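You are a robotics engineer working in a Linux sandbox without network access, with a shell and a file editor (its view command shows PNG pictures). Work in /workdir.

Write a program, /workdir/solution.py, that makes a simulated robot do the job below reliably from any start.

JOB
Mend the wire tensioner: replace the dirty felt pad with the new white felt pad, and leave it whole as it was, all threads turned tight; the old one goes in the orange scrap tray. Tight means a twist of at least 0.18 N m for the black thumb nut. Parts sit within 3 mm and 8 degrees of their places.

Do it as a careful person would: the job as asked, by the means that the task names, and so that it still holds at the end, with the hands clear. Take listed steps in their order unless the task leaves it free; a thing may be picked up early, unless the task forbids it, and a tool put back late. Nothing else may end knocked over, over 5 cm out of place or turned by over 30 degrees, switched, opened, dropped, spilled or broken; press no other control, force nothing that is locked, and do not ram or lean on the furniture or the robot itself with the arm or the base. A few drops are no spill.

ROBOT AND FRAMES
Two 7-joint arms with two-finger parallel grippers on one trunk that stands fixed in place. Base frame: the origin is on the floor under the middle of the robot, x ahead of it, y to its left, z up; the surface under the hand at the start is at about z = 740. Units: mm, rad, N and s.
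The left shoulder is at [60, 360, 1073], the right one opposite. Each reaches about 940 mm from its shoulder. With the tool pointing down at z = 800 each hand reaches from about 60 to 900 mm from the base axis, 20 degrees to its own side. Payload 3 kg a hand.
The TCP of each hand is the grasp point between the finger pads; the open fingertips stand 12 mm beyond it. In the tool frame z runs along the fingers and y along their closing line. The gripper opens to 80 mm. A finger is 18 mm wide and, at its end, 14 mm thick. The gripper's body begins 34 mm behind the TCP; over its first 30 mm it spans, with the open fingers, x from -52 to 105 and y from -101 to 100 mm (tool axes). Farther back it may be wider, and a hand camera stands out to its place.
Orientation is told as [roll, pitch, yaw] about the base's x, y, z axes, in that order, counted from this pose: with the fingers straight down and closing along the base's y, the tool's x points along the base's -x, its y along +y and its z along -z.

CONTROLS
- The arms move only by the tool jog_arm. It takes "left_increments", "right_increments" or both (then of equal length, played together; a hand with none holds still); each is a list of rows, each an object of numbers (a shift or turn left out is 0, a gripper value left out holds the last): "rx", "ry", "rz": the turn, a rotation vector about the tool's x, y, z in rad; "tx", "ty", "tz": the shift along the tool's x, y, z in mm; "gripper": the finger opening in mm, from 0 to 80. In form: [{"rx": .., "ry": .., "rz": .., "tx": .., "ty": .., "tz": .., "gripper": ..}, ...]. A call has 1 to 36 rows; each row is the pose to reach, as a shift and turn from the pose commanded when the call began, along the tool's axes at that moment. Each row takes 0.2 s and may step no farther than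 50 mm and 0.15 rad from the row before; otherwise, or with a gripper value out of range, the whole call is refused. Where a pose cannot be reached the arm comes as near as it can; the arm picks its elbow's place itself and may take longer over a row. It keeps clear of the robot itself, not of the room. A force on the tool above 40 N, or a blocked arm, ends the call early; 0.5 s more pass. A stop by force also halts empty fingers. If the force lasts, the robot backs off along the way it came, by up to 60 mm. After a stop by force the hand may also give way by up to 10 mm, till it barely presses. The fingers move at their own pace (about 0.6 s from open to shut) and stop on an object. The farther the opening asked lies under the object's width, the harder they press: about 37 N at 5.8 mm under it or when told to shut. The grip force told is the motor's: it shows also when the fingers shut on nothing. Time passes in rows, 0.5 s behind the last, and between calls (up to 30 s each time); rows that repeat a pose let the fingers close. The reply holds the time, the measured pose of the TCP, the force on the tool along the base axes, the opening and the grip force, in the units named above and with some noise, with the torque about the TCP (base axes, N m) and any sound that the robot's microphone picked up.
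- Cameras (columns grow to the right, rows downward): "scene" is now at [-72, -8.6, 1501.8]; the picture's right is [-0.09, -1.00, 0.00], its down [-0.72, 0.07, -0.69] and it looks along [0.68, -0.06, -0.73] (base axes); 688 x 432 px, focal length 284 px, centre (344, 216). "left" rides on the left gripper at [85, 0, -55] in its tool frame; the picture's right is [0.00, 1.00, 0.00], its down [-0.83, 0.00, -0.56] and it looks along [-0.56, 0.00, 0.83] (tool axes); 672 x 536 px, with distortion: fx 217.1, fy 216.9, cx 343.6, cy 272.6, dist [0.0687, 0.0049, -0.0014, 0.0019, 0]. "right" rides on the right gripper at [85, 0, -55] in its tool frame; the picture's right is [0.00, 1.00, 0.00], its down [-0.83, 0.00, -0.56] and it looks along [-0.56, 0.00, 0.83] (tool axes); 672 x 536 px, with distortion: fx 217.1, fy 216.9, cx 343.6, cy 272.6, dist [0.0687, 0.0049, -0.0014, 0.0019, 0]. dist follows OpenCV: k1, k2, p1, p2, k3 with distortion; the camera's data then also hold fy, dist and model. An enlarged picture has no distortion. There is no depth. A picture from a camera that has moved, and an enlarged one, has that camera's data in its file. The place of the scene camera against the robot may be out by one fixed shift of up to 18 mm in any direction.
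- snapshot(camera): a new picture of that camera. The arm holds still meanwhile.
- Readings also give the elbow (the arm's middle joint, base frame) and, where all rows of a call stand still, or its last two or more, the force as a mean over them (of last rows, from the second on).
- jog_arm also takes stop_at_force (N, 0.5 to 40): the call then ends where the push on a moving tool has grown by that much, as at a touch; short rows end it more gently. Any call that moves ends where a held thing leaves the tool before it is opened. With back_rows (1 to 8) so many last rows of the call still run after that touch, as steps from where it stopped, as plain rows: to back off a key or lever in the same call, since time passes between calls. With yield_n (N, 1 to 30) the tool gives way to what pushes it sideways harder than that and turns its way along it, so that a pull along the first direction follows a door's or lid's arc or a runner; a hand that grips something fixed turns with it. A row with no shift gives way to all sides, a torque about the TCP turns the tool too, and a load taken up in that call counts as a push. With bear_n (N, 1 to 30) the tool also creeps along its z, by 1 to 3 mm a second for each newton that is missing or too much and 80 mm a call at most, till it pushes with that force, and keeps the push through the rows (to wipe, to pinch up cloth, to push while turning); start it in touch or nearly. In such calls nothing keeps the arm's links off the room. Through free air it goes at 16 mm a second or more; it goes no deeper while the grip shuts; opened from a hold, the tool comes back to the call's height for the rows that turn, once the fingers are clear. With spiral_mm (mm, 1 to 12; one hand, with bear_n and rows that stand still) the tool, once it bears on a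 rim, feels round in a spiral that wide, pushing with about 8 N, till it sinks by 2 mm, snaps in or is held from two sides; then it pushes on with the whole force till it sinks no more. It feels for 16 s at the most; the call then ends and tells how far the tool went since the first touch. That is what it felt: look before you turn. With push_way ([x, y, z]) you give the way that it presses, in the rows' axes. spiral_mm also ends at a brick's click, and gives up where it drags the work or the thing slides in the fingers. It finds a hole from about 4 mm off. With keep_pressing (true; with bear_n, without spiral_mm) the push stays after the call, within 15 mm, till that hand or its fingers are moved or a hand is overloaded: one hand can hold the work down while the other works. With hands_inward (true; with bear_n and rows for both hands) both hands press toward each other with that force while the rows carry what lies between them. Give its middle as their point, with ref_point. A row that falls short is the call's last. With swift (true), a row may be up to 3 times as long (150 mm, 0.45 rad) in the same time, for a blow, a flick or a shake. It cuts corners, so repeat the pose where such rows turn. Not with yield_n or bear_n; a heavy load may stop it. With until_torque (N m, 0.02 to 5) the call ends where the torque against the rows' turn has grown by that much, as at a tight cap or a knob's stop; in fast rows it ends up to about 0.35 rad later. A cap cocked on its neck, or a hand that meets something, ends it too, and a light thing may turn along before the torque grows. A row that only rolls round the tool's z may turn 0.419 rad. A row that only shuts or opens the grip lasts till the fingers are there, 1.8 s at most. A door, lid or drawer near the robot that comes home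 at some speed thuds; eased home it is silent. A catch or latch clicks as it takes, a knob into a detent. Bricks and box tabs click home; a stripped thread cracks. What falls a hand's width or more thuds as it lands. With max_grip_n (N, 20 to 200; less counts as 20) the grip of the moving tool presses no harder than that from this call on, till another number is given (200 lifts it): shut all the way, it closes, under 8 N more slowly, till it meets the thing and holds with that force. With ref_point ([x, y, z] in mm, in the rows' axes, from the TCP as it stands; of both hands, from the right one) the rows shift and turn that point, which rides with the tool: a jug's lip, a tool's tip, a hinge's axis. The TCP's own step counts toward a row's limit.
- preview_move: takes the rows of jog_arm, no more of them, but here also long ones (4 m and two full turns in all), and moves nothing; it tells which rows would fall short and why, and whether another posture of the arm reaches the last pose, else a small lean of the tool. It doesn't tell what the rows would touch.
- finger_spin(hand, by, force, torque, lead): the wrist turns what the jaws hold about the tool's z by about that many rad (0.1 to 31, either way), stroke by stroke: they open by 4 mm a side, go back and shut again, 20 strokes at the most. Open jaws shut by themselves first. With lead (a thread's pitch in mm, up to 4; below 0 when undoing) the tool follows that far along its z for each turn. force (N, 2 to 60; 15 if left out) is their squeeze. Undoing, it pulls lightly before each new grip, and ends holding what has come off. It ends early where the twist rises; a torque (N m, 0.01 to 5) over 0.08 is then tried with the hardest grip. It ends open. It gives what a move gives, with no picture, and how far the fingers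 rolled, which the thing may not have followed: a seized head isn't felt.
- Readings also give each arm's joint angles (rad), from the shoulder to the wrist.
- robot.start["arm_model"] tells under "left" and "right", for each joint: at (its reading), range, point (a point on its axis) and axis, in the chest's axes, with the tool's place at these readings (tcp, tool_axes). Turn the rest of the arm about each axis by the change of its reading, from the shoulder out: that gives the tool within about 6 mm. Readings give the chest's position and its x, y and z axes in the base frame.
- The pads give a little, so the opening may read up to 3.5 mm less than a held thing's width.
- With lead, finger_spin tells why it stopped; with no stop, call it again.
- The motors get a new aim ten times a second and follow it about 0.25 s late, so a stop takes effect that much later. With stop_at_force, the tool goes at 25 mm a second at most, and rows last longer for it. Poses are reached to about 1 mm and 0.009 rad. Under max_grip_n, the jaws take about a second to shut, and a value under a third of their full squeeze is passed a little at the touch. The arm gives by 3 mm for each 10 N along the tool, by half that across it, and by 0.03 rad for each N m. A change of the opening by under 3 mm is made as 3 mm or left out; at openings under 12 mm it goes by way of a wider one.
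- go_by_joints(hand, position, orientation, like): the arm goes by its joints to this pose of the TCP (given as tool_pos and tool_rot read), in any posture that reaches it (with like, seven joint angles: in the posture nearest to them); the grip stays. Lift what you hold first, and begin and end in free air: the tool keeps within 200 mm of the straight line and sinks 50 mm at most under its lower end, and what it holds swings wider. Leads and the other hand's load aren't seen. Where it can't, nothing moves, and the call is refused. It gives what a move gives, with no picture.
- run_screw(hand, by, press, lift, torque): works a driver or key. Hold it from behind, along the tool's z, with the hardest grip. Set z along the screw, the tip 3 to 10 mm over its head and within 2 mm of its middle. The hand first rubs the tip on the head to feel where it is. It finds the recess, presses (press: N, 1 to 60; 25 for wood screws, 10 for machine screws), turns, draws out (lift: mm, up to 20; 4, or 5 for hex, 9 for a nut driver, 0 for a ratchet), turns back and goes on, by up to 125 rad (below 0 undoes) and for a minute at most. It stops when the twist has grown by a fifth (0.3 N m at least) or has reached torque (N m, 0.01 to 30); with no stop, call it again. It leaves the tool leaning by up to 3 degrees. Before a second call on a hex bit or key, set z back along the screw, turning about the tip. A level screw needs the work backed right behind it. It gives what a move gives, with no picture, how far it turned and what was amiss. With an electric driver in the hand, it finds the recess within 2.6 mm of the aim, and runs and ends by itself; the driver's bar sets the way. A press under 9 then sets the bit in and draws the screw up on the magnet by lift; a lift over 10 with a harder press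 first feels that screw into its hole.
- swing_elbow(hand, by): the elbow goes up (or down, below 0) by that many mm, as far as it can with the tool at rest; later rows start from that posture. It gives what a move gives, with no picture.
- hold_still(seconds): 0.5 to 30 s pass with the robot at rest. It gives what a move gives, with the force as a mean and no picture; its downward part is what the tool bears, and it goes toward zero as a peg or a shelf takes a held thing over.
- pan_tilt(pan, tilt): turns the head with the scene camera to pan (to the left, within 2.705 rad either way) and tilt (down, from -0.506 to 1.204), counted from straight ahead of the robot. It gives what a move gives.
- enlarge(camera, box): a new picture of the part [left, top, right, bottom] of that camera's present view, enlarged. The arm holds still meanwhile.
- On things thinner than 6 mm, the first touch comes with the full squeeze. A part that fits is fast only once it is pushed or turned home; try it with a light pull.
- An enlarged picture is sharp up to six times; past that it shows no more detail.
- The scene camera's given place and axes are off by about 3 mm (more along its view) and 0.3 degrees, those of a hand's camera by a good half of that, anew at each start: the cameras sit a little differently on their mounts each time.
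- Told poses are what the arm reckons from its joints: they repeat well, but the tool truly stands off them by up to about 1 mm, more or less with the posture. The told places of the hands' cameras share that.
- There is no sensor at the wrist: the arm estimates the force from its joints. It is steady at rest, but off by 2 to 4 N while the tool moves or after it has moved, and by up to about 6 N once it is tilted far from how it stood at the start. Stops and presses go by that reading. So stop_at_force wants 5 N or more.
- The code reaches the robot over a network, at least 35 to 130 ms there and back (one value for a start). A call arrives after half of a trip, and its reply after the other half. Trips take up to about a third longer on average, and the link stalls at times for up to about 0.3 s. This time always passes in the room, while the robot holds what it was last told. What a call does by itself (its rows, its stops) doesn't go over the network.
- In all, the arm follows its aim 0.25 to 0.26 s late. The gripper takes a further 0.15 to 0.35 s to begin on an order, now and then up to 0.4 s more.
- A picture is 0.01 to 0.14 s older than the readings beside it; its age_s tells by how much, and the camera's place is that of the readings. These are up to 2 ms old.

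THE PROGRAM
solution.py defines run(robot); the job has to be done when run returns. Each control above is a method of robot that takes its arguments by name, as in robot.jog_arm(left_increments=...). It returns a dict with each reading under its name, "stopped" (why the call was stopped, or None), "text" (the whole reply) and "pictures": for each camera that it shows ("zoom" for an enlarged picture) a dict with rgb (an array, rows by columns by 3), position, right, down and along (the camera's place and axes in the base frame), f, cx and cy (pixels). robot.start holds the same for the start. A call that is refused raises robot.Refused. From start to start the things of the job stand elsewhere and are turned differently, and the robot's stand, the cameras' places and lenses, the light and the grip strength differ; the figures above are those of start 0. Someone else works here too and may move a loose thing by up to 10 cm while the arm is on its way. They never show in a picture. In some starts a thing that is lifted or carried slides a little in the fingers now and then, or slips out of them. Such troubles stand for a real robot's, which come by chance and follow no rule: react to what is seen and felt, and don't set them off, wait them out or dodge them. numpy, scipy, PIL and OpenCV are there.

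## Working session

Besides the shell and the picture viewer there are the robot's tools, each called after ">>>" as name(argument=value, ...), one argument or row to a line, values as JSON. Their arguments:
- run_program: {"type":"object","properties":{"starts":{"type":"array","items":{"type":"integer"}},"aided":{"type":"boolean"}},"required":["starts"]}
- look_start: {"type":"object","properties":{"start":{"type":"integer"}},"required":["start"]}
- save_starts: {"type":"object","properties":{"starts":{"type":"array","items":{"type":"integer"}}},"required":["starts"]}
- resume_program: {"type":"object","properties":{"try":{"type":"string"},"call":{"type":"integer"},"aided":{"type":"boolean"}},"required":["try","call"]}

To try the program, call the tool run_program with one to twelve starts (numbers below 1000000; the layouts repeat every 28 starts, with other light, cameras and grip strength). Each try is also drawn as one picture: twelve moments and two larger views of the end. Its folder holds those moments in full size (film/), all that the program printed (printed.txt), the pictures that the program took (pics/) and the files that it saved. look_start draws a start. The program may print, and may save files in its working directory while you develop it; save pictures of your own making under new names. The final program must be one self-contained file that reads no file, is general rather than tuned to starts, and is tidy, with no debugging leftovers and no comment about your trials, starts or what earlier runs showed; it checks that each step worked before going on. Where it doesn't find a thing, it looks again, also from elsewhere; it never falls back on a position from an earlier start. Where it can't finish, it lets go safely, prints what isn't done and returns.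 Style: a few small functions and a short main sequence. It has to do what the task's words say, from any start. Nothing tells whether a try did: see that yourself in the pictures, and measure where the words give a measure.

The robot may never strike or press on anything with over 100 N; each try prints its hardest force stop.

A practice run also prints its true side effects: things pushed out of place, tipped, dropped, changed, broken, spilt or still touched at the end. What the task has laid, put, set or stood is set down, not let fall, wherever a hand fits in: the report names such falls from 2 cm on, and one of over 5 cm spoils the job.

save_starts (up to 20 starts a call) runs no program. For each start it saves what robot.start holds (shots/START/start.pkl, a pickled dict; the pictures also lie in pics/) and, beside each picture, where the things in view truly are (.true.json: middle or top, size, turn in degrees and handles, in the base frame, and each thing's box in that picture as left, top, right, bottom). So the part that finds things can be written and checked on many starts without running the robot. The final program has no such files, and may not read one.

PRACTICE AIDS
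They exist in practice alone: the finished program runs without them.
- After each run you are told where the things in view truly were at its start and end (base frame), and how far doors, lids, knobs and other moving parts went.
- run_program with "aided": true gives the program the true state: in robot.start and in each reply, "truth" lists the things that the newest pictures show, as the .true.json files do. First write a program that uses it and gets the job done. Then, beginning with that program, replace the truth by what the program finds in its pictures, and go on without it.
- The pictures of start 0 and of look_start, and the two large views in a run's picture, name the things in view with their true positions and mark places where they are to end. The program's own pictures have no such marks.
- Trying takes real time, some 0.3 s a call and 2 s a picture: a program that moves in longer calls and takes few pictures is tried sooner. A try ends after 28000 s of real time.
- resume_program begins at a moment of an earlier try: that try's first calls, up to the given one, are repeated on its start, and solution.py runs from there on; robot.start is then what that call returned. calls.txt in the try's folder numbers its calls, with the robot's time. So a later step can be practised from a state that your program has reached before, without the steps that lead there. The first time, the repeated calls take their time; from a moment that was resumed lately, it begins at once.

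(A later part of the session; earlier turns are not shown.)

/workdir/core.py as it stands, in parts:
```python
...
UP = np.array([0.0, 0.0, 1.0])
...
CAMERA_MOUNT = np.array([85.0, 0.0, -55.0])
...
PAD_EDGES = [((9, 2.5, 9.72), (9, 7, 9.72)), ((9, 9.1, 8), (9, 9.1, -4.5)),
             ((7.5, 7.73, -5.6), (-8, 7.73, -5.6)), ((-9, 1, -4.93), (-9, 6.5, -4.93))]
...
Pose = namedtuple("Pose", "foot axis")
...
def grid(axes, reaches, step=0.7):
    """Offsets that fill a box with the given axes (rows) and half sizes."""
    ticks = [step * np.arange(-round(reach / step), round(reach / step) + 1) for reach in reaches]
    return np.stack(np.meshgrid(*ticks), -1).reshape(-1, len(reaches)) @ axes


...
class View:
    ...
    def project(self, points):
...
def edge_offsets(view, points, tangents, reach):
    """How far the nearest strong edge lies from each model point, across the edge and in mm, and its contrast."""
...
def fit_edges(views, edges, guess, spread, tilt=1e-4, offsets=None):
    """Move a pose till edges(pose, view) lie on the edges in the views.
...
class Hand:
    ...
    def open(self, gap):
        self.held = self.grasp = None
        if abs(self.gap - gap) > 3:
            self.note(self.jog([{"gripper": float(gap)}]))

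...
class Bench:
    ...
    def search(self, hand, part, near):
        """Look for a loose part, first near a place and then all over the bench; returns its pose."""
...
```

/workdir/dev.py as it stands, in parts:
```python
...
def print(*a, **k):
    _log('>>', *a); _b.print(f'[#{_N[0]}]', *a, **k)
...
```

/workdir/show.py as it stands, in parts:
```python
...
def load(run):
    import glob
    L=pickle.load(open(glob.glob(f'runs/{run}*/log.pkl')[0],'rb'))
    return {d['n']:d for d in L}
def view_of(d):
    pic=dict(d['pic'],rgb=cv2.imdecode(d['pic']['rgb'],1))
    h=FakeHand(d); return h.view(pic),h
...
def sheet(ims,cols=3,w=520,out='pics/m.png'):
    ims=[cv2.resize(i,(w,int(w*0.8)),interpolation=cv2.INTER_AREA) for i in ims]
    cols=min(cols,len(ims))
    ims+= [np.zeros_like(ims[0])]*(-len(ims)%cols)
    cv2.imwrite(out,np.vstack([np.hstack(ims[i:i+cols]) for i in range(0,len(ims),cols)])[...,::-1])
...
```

>>> run_program(
  starts=[0,2,24,25],
  aided=true,
)

```text
start 0: the program ran to its end; ended at 470 s after 105 calls; force stops 0; side effects: none; picture: runs/028_start0/film.png
truly, at the start (base frame, mm): tensioner plate middle [633.0, 72.0, 777.0], turned -41.0 degrees; pink wear disc middle [603.0, 98.0, 770.0], turned -41.0 degrees; white felt pad middle [641.0, 258.0, 750.0], turned -100.0 degrees; brass pressure disc middle [603.0, 98.0, 787.0], turned -41.0 degrees; red spring bush middle [603.0, 98.0, 799.0], turned -41.0 degrees; large wire pulley middle [665.0, 66.0, 774.0], turned -41.0 degrees; small wire pulley middle [676.0, 11.0, 774.0], turned -41.0 degrees; black thumb nut middle [603.0, 98.0, 813.0], turned -41.0 degrees; blue axle cap middle [665.0, 66.0, 788.0], turned -41.0 degrees; blue axle cap middle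 [676.0, 11.0, 788.0], turned -41.0 degrees; dirty felt pad middle [603.0, 98.0, 778.0], turned -41.0 degrees; orange scrap tray top [646.0, -287.0, 744.0], turned -71.0 degrees; spares board middle [641.0, 258.0, 743.0], turned -100.0 degrees; orange scrap tray middle [646.0, -287.0, 751.0], turned -71.0 degrees; tensioner leaflet middle [910.0, -26.0, 873.0], turned -91.0 degrees; blue work t-shirt middle [919.0, -391.0, 786.0], its own corners (two of the hem, then the upper outer ends) [[1017.0, -434.0, 742.0], [985.0, -416.0, 741.0], [1016.0, -351.0, 770.0], [1015.0, -366.0, 744.0]], the middle of its top edge [860.0, -369.0, 818.0], 12% lying open
truly, at the end (base frame, mm): tensioner plate middle [627.0, 75.0, 777.0], turned -40.0 degrees; pink wear disc middle [596.0, 100.0, 770.0], turned -40.0 degrees; white felt pad middle [641.0, 258.0, 750.0], turned -100.0 degrees; brass pressure disc middle [596.0, 100.0, 787.0], turned -40.0 degrees; red spring bush middle [596.0, 100.0, 799.0], turned -40.0 degrees; large wire pulley middle [659.0, 69.0, 774.0], turned -40.0 degrees; small wire pulley middle [672.0, 14.0, 774.0], turned -40.0 degrees; black thumb nut middle [596.0, 100.0, 813.0], turned -138.0 degrees; blue axle cap middle [659.0, 69.0, 788.0], turned -40.0 degrees; blue axle cap middle [672.0, 14.0, 788.0], turned -40.0 degrees; dirty felt pad middle [596.0, 100.0, 778.0], turned -40.0 degrees; orange scrap tray top [646.0, -287.0, 744.0], turned -71.0 degrees; spares board middle [641.0, 258.0, 743.0], turned -100.0 degrees; tensioner leaflet middle [910.0, -26.0, 873.0], turned -91.0 degrees; orange scrap tray middle [646.0, -287.0, 751.0], turned -71.0 degrees
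0.26 grip 37.2 loose -115 snug 3 [(30, 'T'), (61, 'T'), (56, 'T')]
0.32 grip 37.2 loose -3 snug 45 [(86, 'T'), (93, 'T'), (94, 'T')]
0.38 grip 36.7 loose 92 snug 92 [(92, 'T'), (93, 'T'), (93, 'T')]
0.45 grip 37.1 loose 92 snug 92 [(98, '-'), (98, '-'), (98, 'T')]
0.6 grip 36.7 loose 97 snug 97 [(97, '-'), (97, '-'), (97, '-')]

start 2: the program ran to its end; ended at 461 s after 106 calls; force stops 0; side effects: none; picture: runs/028_start2/film.png
truly, at the start (base frame, mm): tensioner plate middle [649.0, -36.0, 777.0], turned -58.0 degrees; pink wear disc middle [628.0, -2.0, 770.0], turned -58.0 degrees; white felt pad middle [645.0, 227.0, 750.0], turned -89.0 degrees; brass pressure disc middle [628.0, -2.0, 787.0], turned -58.0 degrees; red spring bush middle [628.0, -2.0, 799.0], turned -58.0 degrees; large wire pulley middle [677.0, -51.0, 774.0], turned -58.0 degrees; small wire pulley middle [672.0, -107.0, 774.0], turned -58.0 degrees; black thumb nut middle [628.0, -2.0, 813.0], turned -58.0 degrees; blue axle cap middle [677.0, -51.0, 788.0], turned -58.0 degrees; blue axle cap middle [672.0, -107.0, 788.0], turned -58.0 degrees; dirty felt pad middle [628.0, -2.0, 778.0], turned -58.0 degrees; orange scrap tray top [662.0, -254.0, 744.0], turned -119.0 degrees; orange scrap tray middle [662.0, -254.0, 751.0], turned -119.0 degrees; spares board middle [645.0, 227.0, 743.0], turned -89.0 degrees
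truly, at the end (base frame, mm): tensioner plate middle [648.0, -35.0, 777.0], turned -58.0 degrees; pink wear disc middle [627.0, -1.0, 770.0], turned -58.0 degrees; white felt pad middle [645.0, 227.0, 750.0], turned -89.0 degrees; brass pressure disc middle [627.0, -1.0, 787.0], turned -59.0 degrees; red spring bush middle [627.0, -1.0, 799.0], turned -59.0 degrees; large wire pulley middle [676.0, -50.0, 774.0], turned -58.0 degrees; small wire pulley middle [671.0, -106.0, 774.0], turned -58.0 degrees; black thumb nut middle [627.0, -1.0, 813.0], turned -123.0 degrees; blue axle cap middle [676.0, -50.0, 788.0], turned -58.0 degrees; blue axle cap middle [671.0, -106.0, 788.0], turned -58.0 degrees; dirty felt pad middle [627.0, -1.0, 778.0], turned -59.0 degrees; orange scrap tray top [662.0, -254.0, 744.0], turned -119.0 degrees; spares board middle [645.0, 227.0, 743.0], turned -89.0 degrees; orange scrap tray middle [662.0, -254.0, 751.0], turned -119.0 degrees; tensioner leaflet middle [920.0, -28.0, 873.0], turned -88.0 degrees
0.26 grip 32.0 loose -114 snug 8 [(28, 'T'), (32, 'T'), (47, 'T')]
0.32 grip 31.9 loose -67 snug 4 [(32, 'T'), (43, 'T'), (46, 'T')]
0.38 grip 32.4 loose -69 snug 9 [(34, 'T'), (53, 'T'), (57, 'T')]
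0.45 grip 32.3 loose -58 snug 9 [(63, '-'), (65, '-'), (58, 'T')]
0.6 grip 31.8 loose -56 snug 35 [(58, '-'), (59, '-'), (65, '-')]

start 24: the program ran to its end; ended at 494 s after 108 calls; force stops 0; side effects: none; picture: runs/028_start24/film.png
truly, at the start (base frame, mm): tensioner plate middle [459.0, -180.0, 777.0], turned -97.0 degrees; pink wear disc middle [464.0, -140.0, 770.0], turned -97.0 degrees; white felt pad middle [600.0, 280.0, 750.0], turned -90.0 degrees; brass pressure disc middle [464.0, -140.0, 787.0], turned -97.0 degrees; red spring bush middle [464.0, -140.0, 799.0], turned -97.0 degrees; large wire pulley middle [472.0, -210.0, 774.0], turned -97.0 degrees; small wire pulley middle [432.0, -250.0, 774.0], turned -97.0 degrees; black thumb nut middle [464.0, -140.0, 813.0], turned -97.0 degrees; blue axle cap middle [472.0, -210.0, 788.0], turned -97.0 degrees; blue axle cap middle [432.0, -250.0, 788.0], turned -97.0 degrees; dirty felt pad middle [464.0, -140.0, 778.0], turned -97.0 degrees; orange scrap tray top [620.0, -226.0, 744.0], turned -126.0 degrees; orange scrap tray middle [620.0, -226.0, 751.0], turned -126.0 degrees; spares board middle [600.0, 280.0, 743.0], turned -90.0 degrees; tensioner leaflet middle [853.0, 65.0, 873.0], turned -94.0 degrees
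truly, at the end (base frame, mm): tensioner plate middle [459.0, -179.0, 777.0], turned -97.0 degrees; pink wear disc middle [463.0, -139.0, 770.0], turned -97.0 degrees; white felt pad middle [600.0, 280.0, 750.0], turned -90.0 degrees; brass pressure disc middle [463.0, -139.0, 787.0], turned -97.0 degrees; red spring bush middle [463.0, -139.0, 799.0], turned -97.0 degrees; large wire pulley middle [471.0, -209.0, 774.0], turned -97.0 degrees; small wire pulley middle [432.0, -249.0, 774.0], turned -97.0 degrees; black thumb nut middle [463.0, -139.0, 813.0], turned -172.0 degrees; blue axle cap middle [471.0, -209.0, 788.0], turned -97.0 degrees; blue axle cap middle [432.0, -250.0, 788.0], turned -97.0 degrees; dirty felt pad middle [463.0, -139.0, 778.0], turned -97.0 degrees; orange scrap tray top [620.0, -226.0, 744.0], turned -126.0 degrees; orange scrap tray middle [620.0, -226.0, 751.0], turned -126.0 degrees; tensioner leaflet middle [853.0, 65.0, 873.0], turned -94.0 degrees; blue work t-shirt middle [868.0, -341.0, 786.0], its own corners (two of the hem, then the upper outer ends) [[967.0, -384.0, 742.0], [935.0, -366.0, 741.0], [965.0, -302.0, 770.0], [965.0, -316.0, 744.0]], the middle of its top edge [810.0, -319.0, 818.0], 12% lying open
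0.26 grip 32.7 loose -114 snug 4 [(26, 'T'), (35, 'T'), (42, 'T')]
0.32 grip 32.4 loose -73 snug 1 [(28, 'T'), (42, 'T'), (51, 'T')]
0.38 grip 32.9 loose -64 snug 11 [(34, 'T'), (46, 'T'), (54, 'T')]
0.45 grip 32.6 loose -61 snug 36 [(56, '-'), (55, 'T'), (62, '-')]
0.6 grip 33.7 loose 0 snug 38 [(72, '-'), (75, '-'), (75, '-')]

start 25: the program ran to its end; ended at 387 s after 101 calls; force stops 0; side effects: none; picture: runs/028_start25/film.png
truly, at the start (base frame, mm): tensioner plate middle [619.0, 76.0, 777.0], turned -57.0 degrees; pink wear disc middle [597.0, 110.0, 770.0], turned -57.0 degrees; white felt pad middle [636.0, 359.0, 750.0], turned -86.0 degrees; brass pressure disc middle [597.0, 110.0, 787.0], turned -57.0 degrees; red spring bush middle [597.0, 110.0, 799.0], turned -57.0 degrees; large wire pulley middle [648.0, 62.0, 774.0], turned -57.0 degrees; small wire pulley middle [645.0, 5.0, 774.0], turned -57.0 degrees; black thumb nut middle [597.0, 110.0, 813.0], turned -57.0 degrees; blue axle cap middle [648.0, 62.0, 788.0], turned -57.0 degrees; blue axle cap middle [645.0, 5.0, 788.0], turned -57.0 degrees; dirty felt pad middle [597.0, 110.0, 778.0], turned -57.0 degrees; orange scrap tray top [684.0, -197.0, 744.0], turned -93.0 degrees; orange scrap tray middle [684.0, -197.0, 751.0], turned -93.0 degrees; spares board middle [636.0, 359.0, 743.0], turned -86.0 degrees; blue work t-shirt middle [918.0, -291.0, 786.0], its own corners (two of the hem, then the upper outer ends) [[1017.0, -334.0, 742.0], [985.0, -316.0, 741.0], [1015.0, -252.0, 770.0], [1015.0, -266.0, 744.0]], the middle of its top edge [860.0, -269.0, 818.0], 12% lying open; tensioner leaflet middle [899.0, 116.0, 873.0], turned -98.0 degrees
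truly, at the end (base frame, mm): tensioner plate middle [616.0, 78.0, 777.0], turned -55.0 degrees; pink wear disc middle [593.0, 111.0, 770.0], turned -55.0 degrees; white felt pad middle [636.0, 359.0, 750.0], turned -86.0 degrees; brass pressure disc middle [593.0, 111.0, 787.0], turned -55.0 degrees; red spring bush middle [593.0, 111.0, 799.0], turned -55.0 degrees; large wire pulley middle [645.0, 65.0, 774.0], turned -55.0 degrees; small wire pulley middle [643.0, 8.0, 774.0], turned -55.0 degrees; black thumb nut middle [593.0, 111.0, 813.0], turned -152.0 degrees; blue axle cap middle [645.0, 65.0, 788.0], turned -55.0 degrees; blue axle cap middle [644.0, 8.0, 788.0], turned -55.0 degrees; dirty felt pad middle [593.0, 111.0, 778.0], turned -54.0 degrees; orange scrap tray top [684.0, -197.0, 744.0], turned -93.0 degrees; spares board middle [636.0, 359.0, 743.0], turned -86.0 degrees; tensioner leaflet middle [899.0, 116.0, 873.0], turned -98.0 degrees; orange scrap tray middle [684.0, -197.0, 751.0], turned -93.0 degrees
0.26 grip 35.8 loose -115 snug 16 [(42, 'T'), (55, 'T'), (55, 'T')]
0.32 grip 35.7 loose -6 snug 52 [(63, 'T'), (78, 'T'), (85, 'T')]
0.38 grip 35.8 loose 83 snug 83 [(83, 'T'), (95, 'T'), (95, 'T')]
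0.45 grip 36.5 loose 84 snug 84 [(95, '-'), (95, '-'), (95, '-')]
0.6 grip 35.9 loose 94 snug 94 [(94, '-'), (95, '-'), (95, '-')]
```

```bash
cd /workdir; grep -h "fing " runs/028_start0/log.txt | sed -E 's/spin<[^ ]* //; s/E\[[^]]*\]//' | cut -c1-260 | head -28; cat runs/028_start*/log.txt | grep -ic -E "crack|sound|thud|click"; grep -h -E "grip<take_hold<(_core|screw)" runs/02[0-8]*/log.txt | head -3 | cut -c1-200; grep -ho "opening.*" /dev/null; for d in runs/0[012]*; do grep -ho " g[0-9.]* " $d/log.txt 2>/dev/null | tr -d ' g' | sort -n | tail -1; done | sort -n | tr '\n' ' '
```

```text
  #19 39.7 fing spin l [602.7, 98.2, 816.2] y0.944 gap 39.6 g0.2  {'by': -2.0, 'lead': -1.0, 'force': 60}  ['fingers rolled: -2.007', 'strokes: 3']
  #21 55.9 fing spin l [602.9, 98.3, 815.7] y-0.065 gap 39.2 g0.1  {'by': 20.0, 'lead': 1.0, 'force': 25, 'torque': 0.12} STOP the twist at the wrist rose to the torque asked for ['fingers rolled: 1.937', 'strokes: 3']
  #23 70.2 fing spin l [603.0, 98.2, 815.6] y-0.705 gap 38.7 g0.0  {'by': 1.0, 'lead': 1.0, 'force': 60, 'torque': 0.26} STOP the twist at the wrist rose to the torque asked for ['fingers rolled: 0.454', 'strokes: 2']
  #25 85.2 fing spin l [602.8, 98.0, 815.5] y-1.307 gap 38.5 g0.0  {'by': 1.0, 'lead': 1.0, 'force': 60, 'torque': 0.26} STOP the twist at the wrist rose to the torque asked for ['fingers rolled: 0.401', 'strokes: 2']
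  #27 98.0 fing spin l [603.0, 97.4, 815.4] y-1.384 gap 38.5 g0.0  {'by': 1.0, 'lead': 1.0, 'force': 60, 'torque': 0.26} STOP the twist at the wrist rose to the torque asked for ['fingers rolled: 0.017', 'strokes: 2']
  #38 137.2 fing spin l [602.8, 98.4, 814.9] y0.969 gap 38.9 g0.0  {'by': -2.0, 'lead': -1.0, 'force': 60}  ['fingers rolled: -2.007', 'strokes: 4']
  #40 152.3 fing spin l [602.3, 97.7, 815.1] y1.189 gap 40.0 g0.1  {'by': 20.0, 'lead': 1.0, 'force': 25, 'torque': 0.12} STOP the twist at the wrist rose to the torque asked for ['fingers rolled: 0.559', 'strokes: 2']
  #42 167.1 fing spin l [602.4, 98.9, 814.6] y1.046 gap 38.9 g0.0  {'by': 1.0, 'lead': 1.0, 'force': 60, 'torque': 0.32} STOP the twist at the wrist rose to the torque asked for ['fingers rolled: 0.681', 'strokes: 2']
  #44 180.2 fing spin l [602.3, 99.0, 814.3] y0.953 gap 38.9 g0.2  {'by': 1.0, 'lead': 1.0, 'force': 60, 'torque': 0.32} STOP the twist at the wrist rose to the torque asked for ['fingers rolled: 0.035', 'strokes: 2']
  #46 193.0 fing spin l [602.1, 99.0, 814.2] y0.901 gap 38.9 g0.0  {'by': 1.0, 'lead': 1.0, 'force': 60, 'torque': 0.32} STOP the twist at the wrist rose to the torque asked for ['fingers rolled: 0.017', 'strokes: 2']
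  #56 230.7 fing spin l [600.0, 97.8, 815.2] y0.96 gap 38.9 g0.1  {'by': -2.0, 'lead': -1.0, 'force': 60}  ['fingers rolled: -2.007', 'strokes: 4']
  #58 243.3 fing spin l [600.1, 98.5, 815.5] y0.957 gap 39.2 g0.0  {'by': 20.0, 'lead': 1.0, 'force': 25, 'torque': 0.12} STOP the twist at the wrist rose to the torque asked for ['fingers rolled: 0.017', 'strokes: 2']
  #60 256.3 fing spin l [599.7, 98.6, 815.5] y0.921 gap 38.9 g0.2  {'by': 1.0, 'lead': 1.0, 'force': 60, 'torque': 0.38} STOP the twist at the wrist rose to the torque asked for ['fingers rolled: 0.017', 'strokes: 2']
  #62 269.1 fing spin l [599.6, 98.4, 815.1] y0.887 gap 38.9 g0.1  {'by': 1.0, 'lead': 1.0, 'force': 60, 'torque': 0.38} STOP the twist at the wrist rose to the torque asked for ['fingers rolled: 0.017', 'strokes: 2']
  #64 284.3 fing spin l [599.7, 98.8, 815.2] y0.218 gap 38.7 g0.0  {'by': 1.0, 'lead': 1.0, 'force': 60, 'torque': 0.38} STOP the twist at the wrist rose to the torque asked for ['fingers rolled: 0.524', 'strokes: 2']
  #74 320.3 fing spin l [598.5, 98.7, 815.5] y0.953 gap 38.9 g0.1  {'by': -2.0, 'lead': -1.0, 'force': 60}  ['fingers rolled: -2.007', 'strokes: 4']
  #76 333.2 fing spin l [598.3, 98.6, 815.3] y0.946 gap 39.2 g0.1  {'by': 20.0, 'lead': 1.0, 'force': 25, 'torque': 0.12} STOP the twist at the wrist rose to the torque asked for ['fingers rolled: 0.017', 'strokes: 2']
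  #78 342.0 fing spin l [598.7, 99.0, 815.1] y-0.053 gap 39.2 g0.0  {'by': 1.0, 'lead': 1.0, 'force': 60, 'torque': 0.45}  ['fingers rolled: 0.995', 'strokes: 1']
  #80 358.2 fing spin l [598.1, 99.2, 815.3] y-1.042 gap 39.8 g0.0  {'by': 1.0, 'lead': 1.0, 'force': 60, 'torque': 0.45}  ['fingers rolled: 0.995', 'strokes: 2']
  #82 372.8 fing spin l [598.1, 99.2, 815.4] y-1.517 gap 38.9 g0.1  {'by': 1.0, 'lead': 1.0, 'force': 60, 'torque': 0.45} STOP the twist at the wrist rose to the torque asked for ['fingers rolled: 0.279', 'strokes: 2']
  #92 418.3 fing spin l [596.6, 99.6, 815.4] y0.961 gap 39.6 g0.1  {'by': -2.0, 'lead': -1.0, 'force': 60}  ['fingers rolled: -2.007', 'strokes: 5']
  #94 431.2 fing spin l [596.2, 99.3, 815.2] y0.964 gap 38.9 g0.1  {'by': 20.0, 'lead': 1.0, 'force': 25, 'torque': 0.12} STOP the twist at the wrist rose to the torque asked for ['fingers rolled: 0.0', 'strokes: 2']
  #96 438.8 fing spin l [596.5, 99.5, 815.0] y-0.039 gap 39.2 g0.0  {'by': 1.0, 'lead': 1.0, 'force': 60, 'torque': 0.6}  ['fingers rolled: 0.995', 'strokes: 1']
  #98 446.4 fing spin l [596.7, 99.1, 815.3] y-1.037 gap 39.8 g0.1  {'by': 1.0, 'lead': 1.0, 'force': 60, 'torque': 0.6}  ['fingers rolled: 0.995', 'strokes: 1']
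  #100 464.1 fing spin l [595.8, 98.8, 815.2] y-1.602 gap 38.9 g0.0  {'by': 1.0, 'lead': 1.0, 'force': 60, 'torque': 0.6}  ['fingers rolled: 0.995', 'strokes: 2']
0
  #215 643.5 jog_ grip<take_hold<screw_on l [530.4, 25.6, 816.1] y-0.529 gap 24.8 g30.5 E[260, 257, 1309] {'max_grip_n': 35}  
  #226 674.2 jog_ grip<take_hold<screw_on l [462.4, -138.3, 815.7] y0.784 gap 24.7 g32.2 E[212, 156, 1277] {'max_grip_n': 35}  
  #215 653.9 jog_ grip<take_hold<screw_on l [594.9, 109.5, 816.0] y-0.262 gap 25.0 g35.9 E[276, 281, 1304] {'max_grip_n': 35}  
0.2 32.1 32.1 32.2 32.4 32.4 32.4 32.6 32.9 32.9 32.9 33.1 33.1 33.1 33.1 33.6 33.7 33.7 33.8 34.3 34.6 34.9 35.3 35.5 35.5 35.6 35.6 36.4 36.5 36.5 36.6 36.6 36.7 37.0 37.2 37.3 37.7 37.7 38.6 38.6 38.6 38.7 39.8 40.0 
```

```bash
cd /workdir; cat > cal.py <<'E'
import glob,pickle,sys
from show import *
def cal(d):
    v,h=view_of(d); v.origin=h.pos+h.axes@CAMERA_MOUNT
    ends = np.array([(np.array(edge) + [0, h.gap / 2, 0]) * [1, sign, 1] for sign in (-1, 1) for edge in PAD_EDGES]) @ h.axes.T
    points = np.linspace(ends[:, 0], ends[:, 1], 12).reshape(-1, 3)
    tangents = np.tile(ends[:, 1] - ends[:, 0], (12, 1))
    offsets = grid(v.axes * [[1], [1], [2]], (8, 8, 4))
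    pose, share = fit_edges([v], lambda at, _: (at.foot + points, tangents), Pose(h.pos, UP), 10, offsets=offsets)
    return v,h,pose,share,points,tangents
if __name__=='__main__':
  for f in sorted(glob.glob('runs/0[12]*/log.pkl')):
    for d in pickle.load(open(f,'rb')):
        if 'calibrate' in d['who']:
            v,h,pose,share,_,_=cal(d)
            print(f[5:-8],d['n'],d['side'],np.round((pose.foot-h.pos)@h.axes,2),round(share,2))
E
python3 cal.py > cal.txt; wc -l cal.txt; awk '{print $NF}' cal.txt | sort -n | head -20 | tr '\n' ' '; awk '$NF<0.85' cal.txt
```

```text
80 cal.txt
0.65 0.65 0.66 0.67 0.68 0.68 0.75 0.76 0.82 0.82 0.84 0.85 0.91 0.94 0.94 0.97 0.97 0.97 0.98 0.98 013_start0 85 right [ 1.43 -1.56 -2.11] 0.82
015_start11 5 left [ 2.   -0.79 -3.14] 0.82
015_start5 89 right [ 0.4  -0.3  -1.43] 0.75
016_start34 83 right [ 2.03 -0.05 -2.76] 0.76
026_start23 5 left [ 1.37  1.65 -0.97] 0.84
026_start23 86 right [ 0.75  1.18 -1.87] 0.68
026_start23 89 right [ 0.75  1.18 -1.87] 0.68
026_start23 92 right [ 0.75  1.18 -1.87] 0.66
026_start23 95 right [ 0.76  1.18 -1.87] 0.67
026_start23 98 right [ 0.74  1.18 -1.85] 0.65
026_start23 101 right [ 0.76  1.17 -1.86] 0.65
```

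```bash
cd /workdir; cat > cal2.py <<'E'
from cal import *
ims=[]
for r,n in (('026_start23',86),('026_start23',5),('015_start5',89),('016_start34',83),('015_start11',5),('013_start0',85)):
    d=load(r)[n]; v,h,pose,share,points,tang=cal(d)
    im=np.ascontiguousarray(v.rgb.astype(np.uint8))
    miss,con=edge_offsets(v,pose.foot+points,tang,0.5)
    ok=(np.abs(miss)<0.3)&(con>0.25)
    print(r,n,'per edge ok',ok.reshape(12,8).sum(0),'miss',np.round(np.median(miss.reshape(12,8),0),2),'con',np.round(np.median(con.reshape(12,8),0),2))
    for p,o in zip(v.project(pose.foot+points),ok): cv2.circle(im,tuple(np.round(p).astype(int)),1,(0,255,0) if o else (255,0,0),-1)
    ims.append(im)
sheet(ims,3,560)
E
python3 cal2.py
```

```text
026_start23 86 per edge ok [12 12 12 12  0  1 12  4] miss [-0.01  0.01 -0.01  0.03  0.58  0.43  0.    0.38] con [2.66 6.22 5.2  6.97 5.81 6.42 4.23 5.54]
026_start23 5 per edge ok [ 3 12 12  6 12 12 12 12] miss [ 0.34  0.02 -0.15  0.3   0.05 -0.02  0.01  0.06] con [2.83 6.12 4.7  8.21 3.42 5.4  4.57 4.79]
015_start5 89 per edge ok [12 12 12 12  5 12  8  0] miss [ 0.08  0.01 -0.02 -0.08  0.31  0.02 -0.29  0.52] con [1.08 6.14 5.18 1.77 3.98 6.3  3.96 7.07]
016_start34 83 per edge ok [12 12 12 12  0 11 12  2] miss [-0.   -0.   -0.01  0.02  0.35  0.26 -0.01  0.37] con [3.53 5.97 5.14 1.15 4.08 5.93 3.76 5.36]
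015_start11 5 per edge ok [ 2 10 12  7 12 12 12 12] miss [-0.37 -0.26  0.01 -0.29 -0.01 -0.02  0.02 -0.03] con [5.48 6.3  5.24 5.09 3.75 6.   4.9  4.28]
013_start0 85 per edge ok [12 12 12 12  0 11 12  8] miss [ 0.    0.02 -0.02  0.01  0.37  0.26 -0.01  0.27] con [1.75 7.58 6.32 3.16 5.47 7.74 4.66 4.37]
```

View /workdir/pics/m.png

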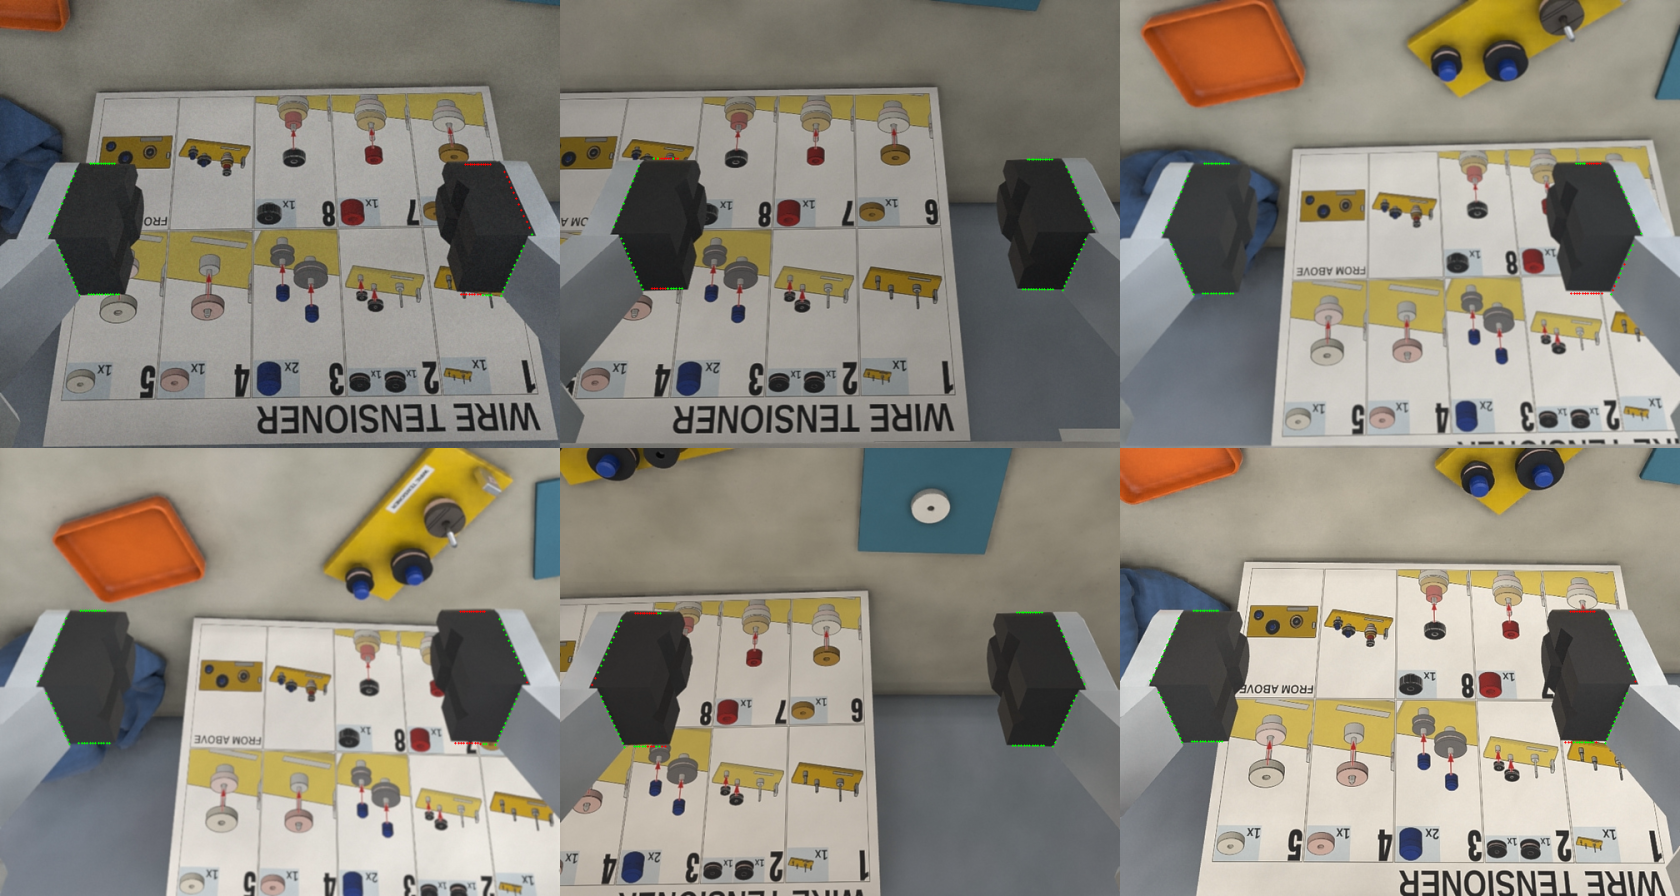

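```bash
cd /workdir; cat > cal3.py <<'E'
import glob,pickle,sys
from show import *
from cal import cal
def cal2(d,tilt):
    v,h,p0,s0,points,tangents=cal(d)
    closing=h.axes[:,1]
    def edges(pose,_): return pose.foot+Rotation.from_rotvec(np.cross(closing,pose.axis)).apply(points),tangents
    offsets = grid(v.axes * [[1], [1], [2]], (8, 8, 4))
    pose,share=fit_edges([v],edges,Pose(h.pos,closing),10,tilt,offsets)
    return s0,share,(pose.foot-p0.foot)@v.axes.T,np.degrees(np.cross(closing,pose.axis)@v.axes.T)
R=[]
for f in sorted(glob.glob('runs/0[12]*/log.pkl')):
    for d in pickle.load(open(f,'rb')):
        if 'calibrate' in d['who']:
            s0,s,df,rot=cal2(d,0.004); R.append(np.r_[s0,s,df,rot])
            if s0<0.95 or s<0.97: print(f[5:-8],d['n'],round(s0,2),round(s,2),np.round(df,2),np.round(rot,2))
R=np.array(R); print(R.min(0).round(2),R.max(0).round(2),R.std(0).round(2))
E
python3 cal3.py
```

```text
013_start0 85 0.82 1.0 [ 0.09 -0.21 -0.14] [ 0.   -0.07 -0.17]
015_start11 5 0.82 1.0 [-0.09 -0.21 -0.14] [0.   0.07 0.17]
015_start2 5 0.91 1.0 [-0.07 -0.17 -0.11] [-0.    0.07  0.15]
015_start4 5 0.94 1.0 [-0.06  0.15  0.08] [-0.    0.06  0.14]
015_start4 89 0.94 1.0 [-0.02 -0.07  0.01] [-0.    0.05  0.13]
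015_start5 89 0.75 0.99 [-0.05 -0.13  0.15] [-0.   -0.08 -0.16]
016_start29 82 0.97 0.97 [ 0. -0.  0.] [ 0.   -0.01  0.  ]
016_start34 83 0.76 1.0 [ 0.09 -0.22 -0.13] [ 0.   -0.08 -0.19]
026_start23 5 0.84 1.0 [-0.01  0.1  -0.07] [ 0.   -0.06 -0.16]
026_start23 86 0.68 1.0 [ 0.13 -0.29 -0.22] [ 0.   -0.1  -0.21]
026_start23 89 0.68 0.72 [ 0.05 -0.1  -0.07] [ 0.   -0.04 -0.08]
026_start23 92 0.66 0.86 [ 0.08 -0.18 -0.12] [ 0.   -0.07 -0.14]
026_start23 95 0.67 0.67 [ 0.03 -0.06 -0.05] [ 0.   -0.03 -0.05]
026_start23 98 0.65 0.62 [ 0.02 -0.03 -0.03] [ 0.   -0.02 -0.02]
026_start23 101 0.65 1.0 [ 0.13 -0.28 -0.21] [ 0.   -0.1  -0.21]
028_start2 6 0.85 1.0 [-0.08 -0.19 -0.12] [0.   0.07 0.16]
[ 0.65  0.62 -0.09 -0.29 -0.22 -0.   -0.1  -0.21] [1.   1.   0.13 0.15 0.15 0.   0.07 0.17] [0.1  0.06 0.03 0.07 0.05 0.   0.04 0.08]
```

```bash
cd /workdir; for t in 0.01 0.02; do echo tilt $t; sed "s/cal2(d,0.004)/cal2(d,$t)/; s/s0<0.95 or s<0.97/s0<0.8 or s<0.97/" cal3.py > cal4.py; python3 cal4.py; done
```

```text
tilt 0.01
015_start5 89 0.75 0.99 [-0.02 -0.11  0.17] [-0.   -0.16 -0.26]
016_start18 5 1.0 0.97 [-0.04 -0.09 -0.05] [-0.    0.05  0.14]
016_start29 82 0.97 0.97 [ 0.01 -0.01  0.  ] [ 0.   -0.05  0.04]
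016_start34 83 0.76 1.0 [ 0.1  -0.22 -0.12] [ 0.   -0.12 -0.25]
026_start23 86 0.68 1.0 [ 0.17 -0.36 -0.26] [ 0.   -0.15 -0.36]
026_start23 89 0.68 1.0 [ 0.17 -0.36 -0.26] [ 0.   -0.16 -0.36]
026_start23 92 0.66 1.0 [ 0.17 -0.36 -0.26] [ 0.   -0.15 -0.36]
026_start23 95 0.67 1.0 [ 0.17 -0.35 -0.25] [ 0.   -0.15 -0.37]
026_start23 98 0.65 1.0 [ 0.18 -0.38 -0.26] [ 0.   -0.17 -0.39]
026_start23 101 0.65 1.0 [ 0.16 -0.35 -0.25] [ 0.   -0.15 -0.36]
[ 0.65  0.97 -0.1  -0.38 -0.26 -0.   -0.17 -0.39] [1.   1.   0.18 0.15 0.17 0.   0.11 0.24] [0.1  0.01 0.05 0.11 0.08 0.   0.07 0.14]
tilt 0.02
015_start2 88 1.0 0.97 [ 0.   -0.02  0.  ] [-0.   -0.03  0.11]
015_start5 89 0.75 1.0 [-0.   -0.1   0.17] [-0.   -0.24 -0.25]
016_start18 5 1.0 0.97 [-0.04 -0.09 -0.05] [-0.    0.04  0.15]
016_start29 82 0.97 0.96 [ 0.02 -0.01  0.01] [ 0.   -0.13  0.1 ]
016_start34 83 0.76 1.0 [ 0.11 -0.22 -0.12] [ 0.   -0.15 -0.25]
026_start23 86 0.68 1.0 [ 0.17 -0.36 -0.26] [ 0.   -0.17 -0.38]
026_start23 89 0.68 1.0 [ 0.18 -0.36 -0.25] [ 0.   -0.19 -0.38]
026_start23 92 0.66 1.0 [ 0.18 -0.36 -0.25] [ 0.   -0.18 -0.38]
026_start23 95 0.67 1.0 [ 0.17 -0.36 -0.25] [ 0.   -0.18 -0.38]
026_start23 98 0.65 1.0 [ 0.19 -0.38 -0.26] [ 0.   -0.21 -0.4 ]
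026_start23 101 0.65 1.0 [ 0.17 -0.36 -0.25] [ 0.   -0.17 -0.38]
[ 0.65  0.96 -0.09 -0.38 -0.26 -0.   -0.24 -0.4 ] [1.   1.   0.19 0.15 0.17 0.   0.19 0.27] [0.1  0.01 0.06 0.11 0.08 0.   0.11 0.16]
```

```bash
cd /workdir; cat shares.py; python3 shares.py 013 014 015 016 017 018 019 020 021 022 023 024 025 026 2>&1 | tail -40 | cut -c1-220
```

```text
import re,glob,sys,collections,numpy as np
D=collections.defaultdict(list)
for pat in sys.argv[1:]:
  for f in glob.glob(f'/workdir/runs/{pat}*/log.txt'):
    who=None
    for l in open(f):
        m=re.search(r'enla zoom<(\w+)',l)
        if m: who=m[1]
        m=re.search(r'(part|srch) (\w+) .* ok .*share ([\d.]+)(?: col ([\d.]+))?',l)
        if m: D[who,m[2]].append((float(m[3]),float(m[4] or 1)))
        m=re.search(r'post (n\d) ok .*share ([\d.]+) stack .* ([\d.]+)( TRUE|$)',l.rstrip())
        if m: D['post',m[1]].append((float(m[3]),1))
for k in sorted(D):
    a=np.array(D[k]); print(k,len(a),'share',np.sort(a[:,0])[:3],np.median(a[:,0]),'col',a[:,1].min())
('examine', 'black') 7 share [0.65 0.74 0.77] 0.79 col 1.0
('examine', 'brass') 2 share [0.64 0.89] 0.765 col 1.0
('examine', 'red') 7 share [0.68 0.79 0.86] 0.91 col 1.0
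('examine', 'white') 12 share [0.68 0.78 0.89] 0.99 col 1.0
('find_at', 'black') 78 share [0.74 0.79 0.82] 1.0 col 0.69
('find_at', 'brass') 68 share [0.93 0.97 0.97] 0.99 col 1.0
('find_at', 'dirty') 30 share [0.99 1.   1.  ] 1.0 col 0.96
('find_at', 'red') 73 share [0.97 0.97 0.97] 0.98 col 1.0
('find_at', 'white') 41 share [0.82 0.98 0.98] 1.0 col 1.0
('measure_grasp', 'black') 29 share [0.91 0.91 0.91] 0.98 col 1.0
('measure_grasp', 'brass') 29 share [0.95 0.97 0.97] 1.0 col 1.0
('measure_grasp', 'red') 29 share [0.69 0.72 0.84] 1.0 col 1.0
('measure_grasp', 'white') 29 share [0.62 0.65 0.75] 0.96 col 0.61
('post', 'n1') 99 share [0.61 0.65 0.65] 0.88 col 1.0
('post', 'n2') 109 share [0.67 0.68 0.71] 0.91 col 1.0
('post', 'n3') 83 share [0.65 0.66 0.69] 0.83 col 1.0
('post', 'n4') 91 share [0.63 0.65 0.67] 0.83 col 1.0
('post', 'n5') 29 share [0.92 0.93 0.93] 0.97 col 1.0
('sightings', 'black') 1 share [1.] 1.0 col 1.0
('sightings', 'brass') 3 share [0.9  0.91 0.94] 0.91 col 1.0
('sightings', 'white') 28 share [0.61 0.63 0.64] 0.95 col 1.0
('take_hold', 'black') 101 share [0.78 0.79 0.85] 0.99 col 1.0
('take_hold', 'brass') 65 share [0.93 0.94 0.95] 0.99 col 0.89
('take_hold', 'dirty') 30 share [0.91 0.92 0.93] 1.0 col 0.82
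('take_hold', 'red') 65 share [0.85 0.9  0.97] 1.0 col 0.74
('take_hold', 'white') 34 share [0.76 0.78 0.79] 0.98 col 0.31
('view_post', 'black') 72 share [0.69 0.78 0.83] 0.995 col 1.0
('view_post', 'brass') 62 share [0.78 0.8  0.84] 0.93 col 0.88
('view_post', 'dirty') 30 share [0.98 1.   1.  ] 1.0 col 0.88
('view_post', 'red') 62 share [0.95 0.97 0.97] 1.0 col 0.81
('view_post', 'white') 29 share [0.8  0.91 0.95] 0.98 col 0.99
```

```bash
cd /workdir; cat > low.py <<'E'
import re,glob,sys
rows=[]
for f in sorted(glob.glob('/workdir/runs/0*/log.txt')):
    run=f.split('/')[-2]
    if not (sys.argv[1]<=run[:3]<=sys.argv[2]): continue
    for l in open(f):
        m=re.search(r'#(\d+) .*enla zoom<(\w+)',l)
        if m: n,who=m[1],m[2]
        m=re.search(r'part (\w+) .* (ok|NO) .*share ([\d.]+) col ([\d.]+)',l)
        if m and m[2]=='ok' and (float(m[3])<0.8 or float(m[4])<0.7): rows.append((who,m[1],m[3],m[4],run,n))
        m=re.search(r'post (n\d) ok .*share ([\d.]+) stack .* ([\d.]+)( TRUE|$)',l.rstrip())
        if m and float(m[3])<0.68: rows.append(('post',m[1],m[3],m[2],run,n))
for r in sorted(rows): print(*r)
E
python3 low.py 013 026
```

```text
find_at black 0.74 1.00 024_start13 33
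find_at black 0.79 0.69 023_start13 24
find_at black 0.82 0.69 023_start13 14
measure_grasp red 0.69 1.00 015_start5 184
measure_grasp red 0.72 1.00 016_start34 166
measure_grasp white 0.62 0.82 014_start3 131
measure_grasp white 0.65 0.82 014_start12 129
measure_grasp white 0.75 0.81 015_start8 130
measure_grasp white 0.76 0.67 016_start19 123
measure_grasp white 0.93 0.61 015_start6 128
measure_grasp white 0.94 0.69 016_start34 123
measure_grasp white 0.97 0.67 015_start10 140
post n1 0.61 0.65 015_start11 133
post n1 0.65 0.72 015_start6 128
post n1 0.65 0.92 016_start29 123
post n1 0.66 0.62 015_start2 133
post n2 0.67 0.83 016_start13 155
post n3 0.65 1.00 026_start24 171
post n3 0.66 0.95 026_start24 197
post n4 0.63 1.00 026_start24 209
post n4 0.65 0.00 015_start1 234
post n4 0.67 0.00 026_start24 234
sightings white 0.61 1.00 016_start15 110
sightings white 0.63 1.00 015_start2 119
sightings white 0.64 1.00 015_start6 116
sightings white 0.66 1.00 016_start34 111
sightings white 0.70 1.00 016_start20 111
sightings white 0.71 1.00 016_start21 111
sightings white 0.72 1.00 016_start16 110
sightings white 0.78 1.00 015_start1 118
take_hold black 0.78 1.00 014_start3 214
take_hold black 0.79 1.00 014_start12 211
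take_hold white 0.76 1.00 015_start1 150
take_hold white 0.78 1.00 016_start16 117
take_hold white 0.79 1.00 015_start2 128
take_hold white 0.84 0.31 013_start0 130
view_post black 0.69 1.00 014_start3 210
view_post black 0.78 1.00 014_start0 215
view_post brass 0.78 0.89 015_start10 176
```

```bash
cd /workdir; python3 show.py 013_start0 130 014_start3 131 015_start11 133 026_start24 209 015_start5 184 015_start1 234
```

```text
Traceback (most recent call last):
  File "/workdir/show.py", line 37, in <module>
    else: ims.append(draw(L[int(a)],fits))
                          ~^^^^^^^^
KeyError: 234
```

View /workdir/pics/m.png

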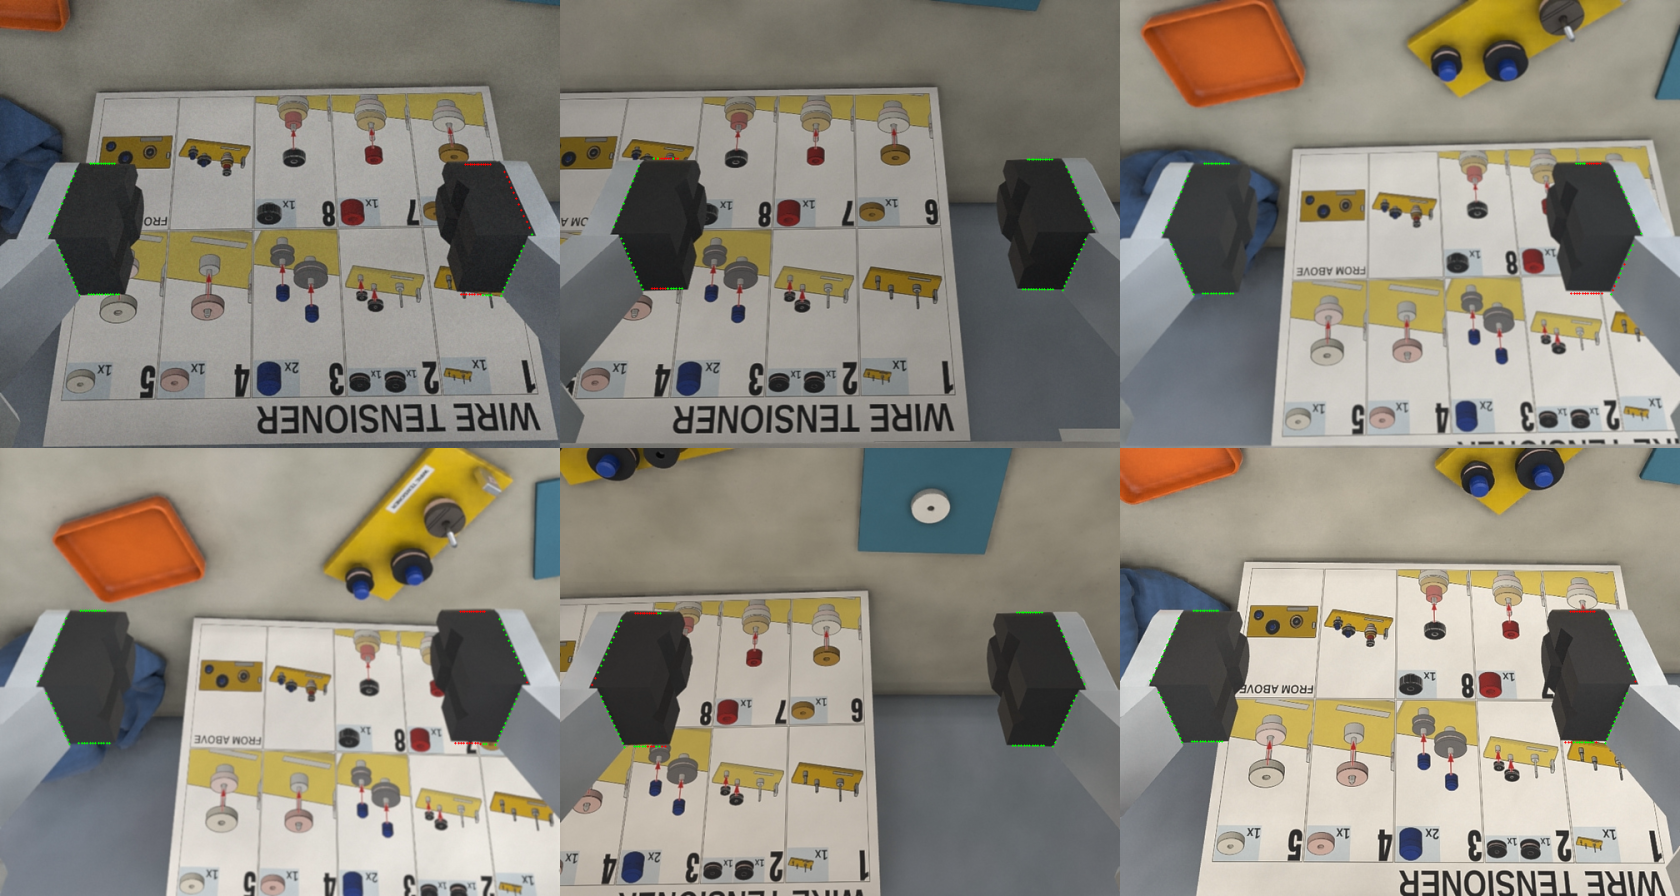

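```bash
cd /workdir; sed -i "s#glob.glob(f'runs/{run}\*/log.pkl')\[0\]#f'runs/{run}/log.pkl'#" show.py; python3 show.py 013_start0 130 014_start3 131 015_start11 133 026_start24 209 015_start5 184 015_start1 234
```

```text
(no output)
```

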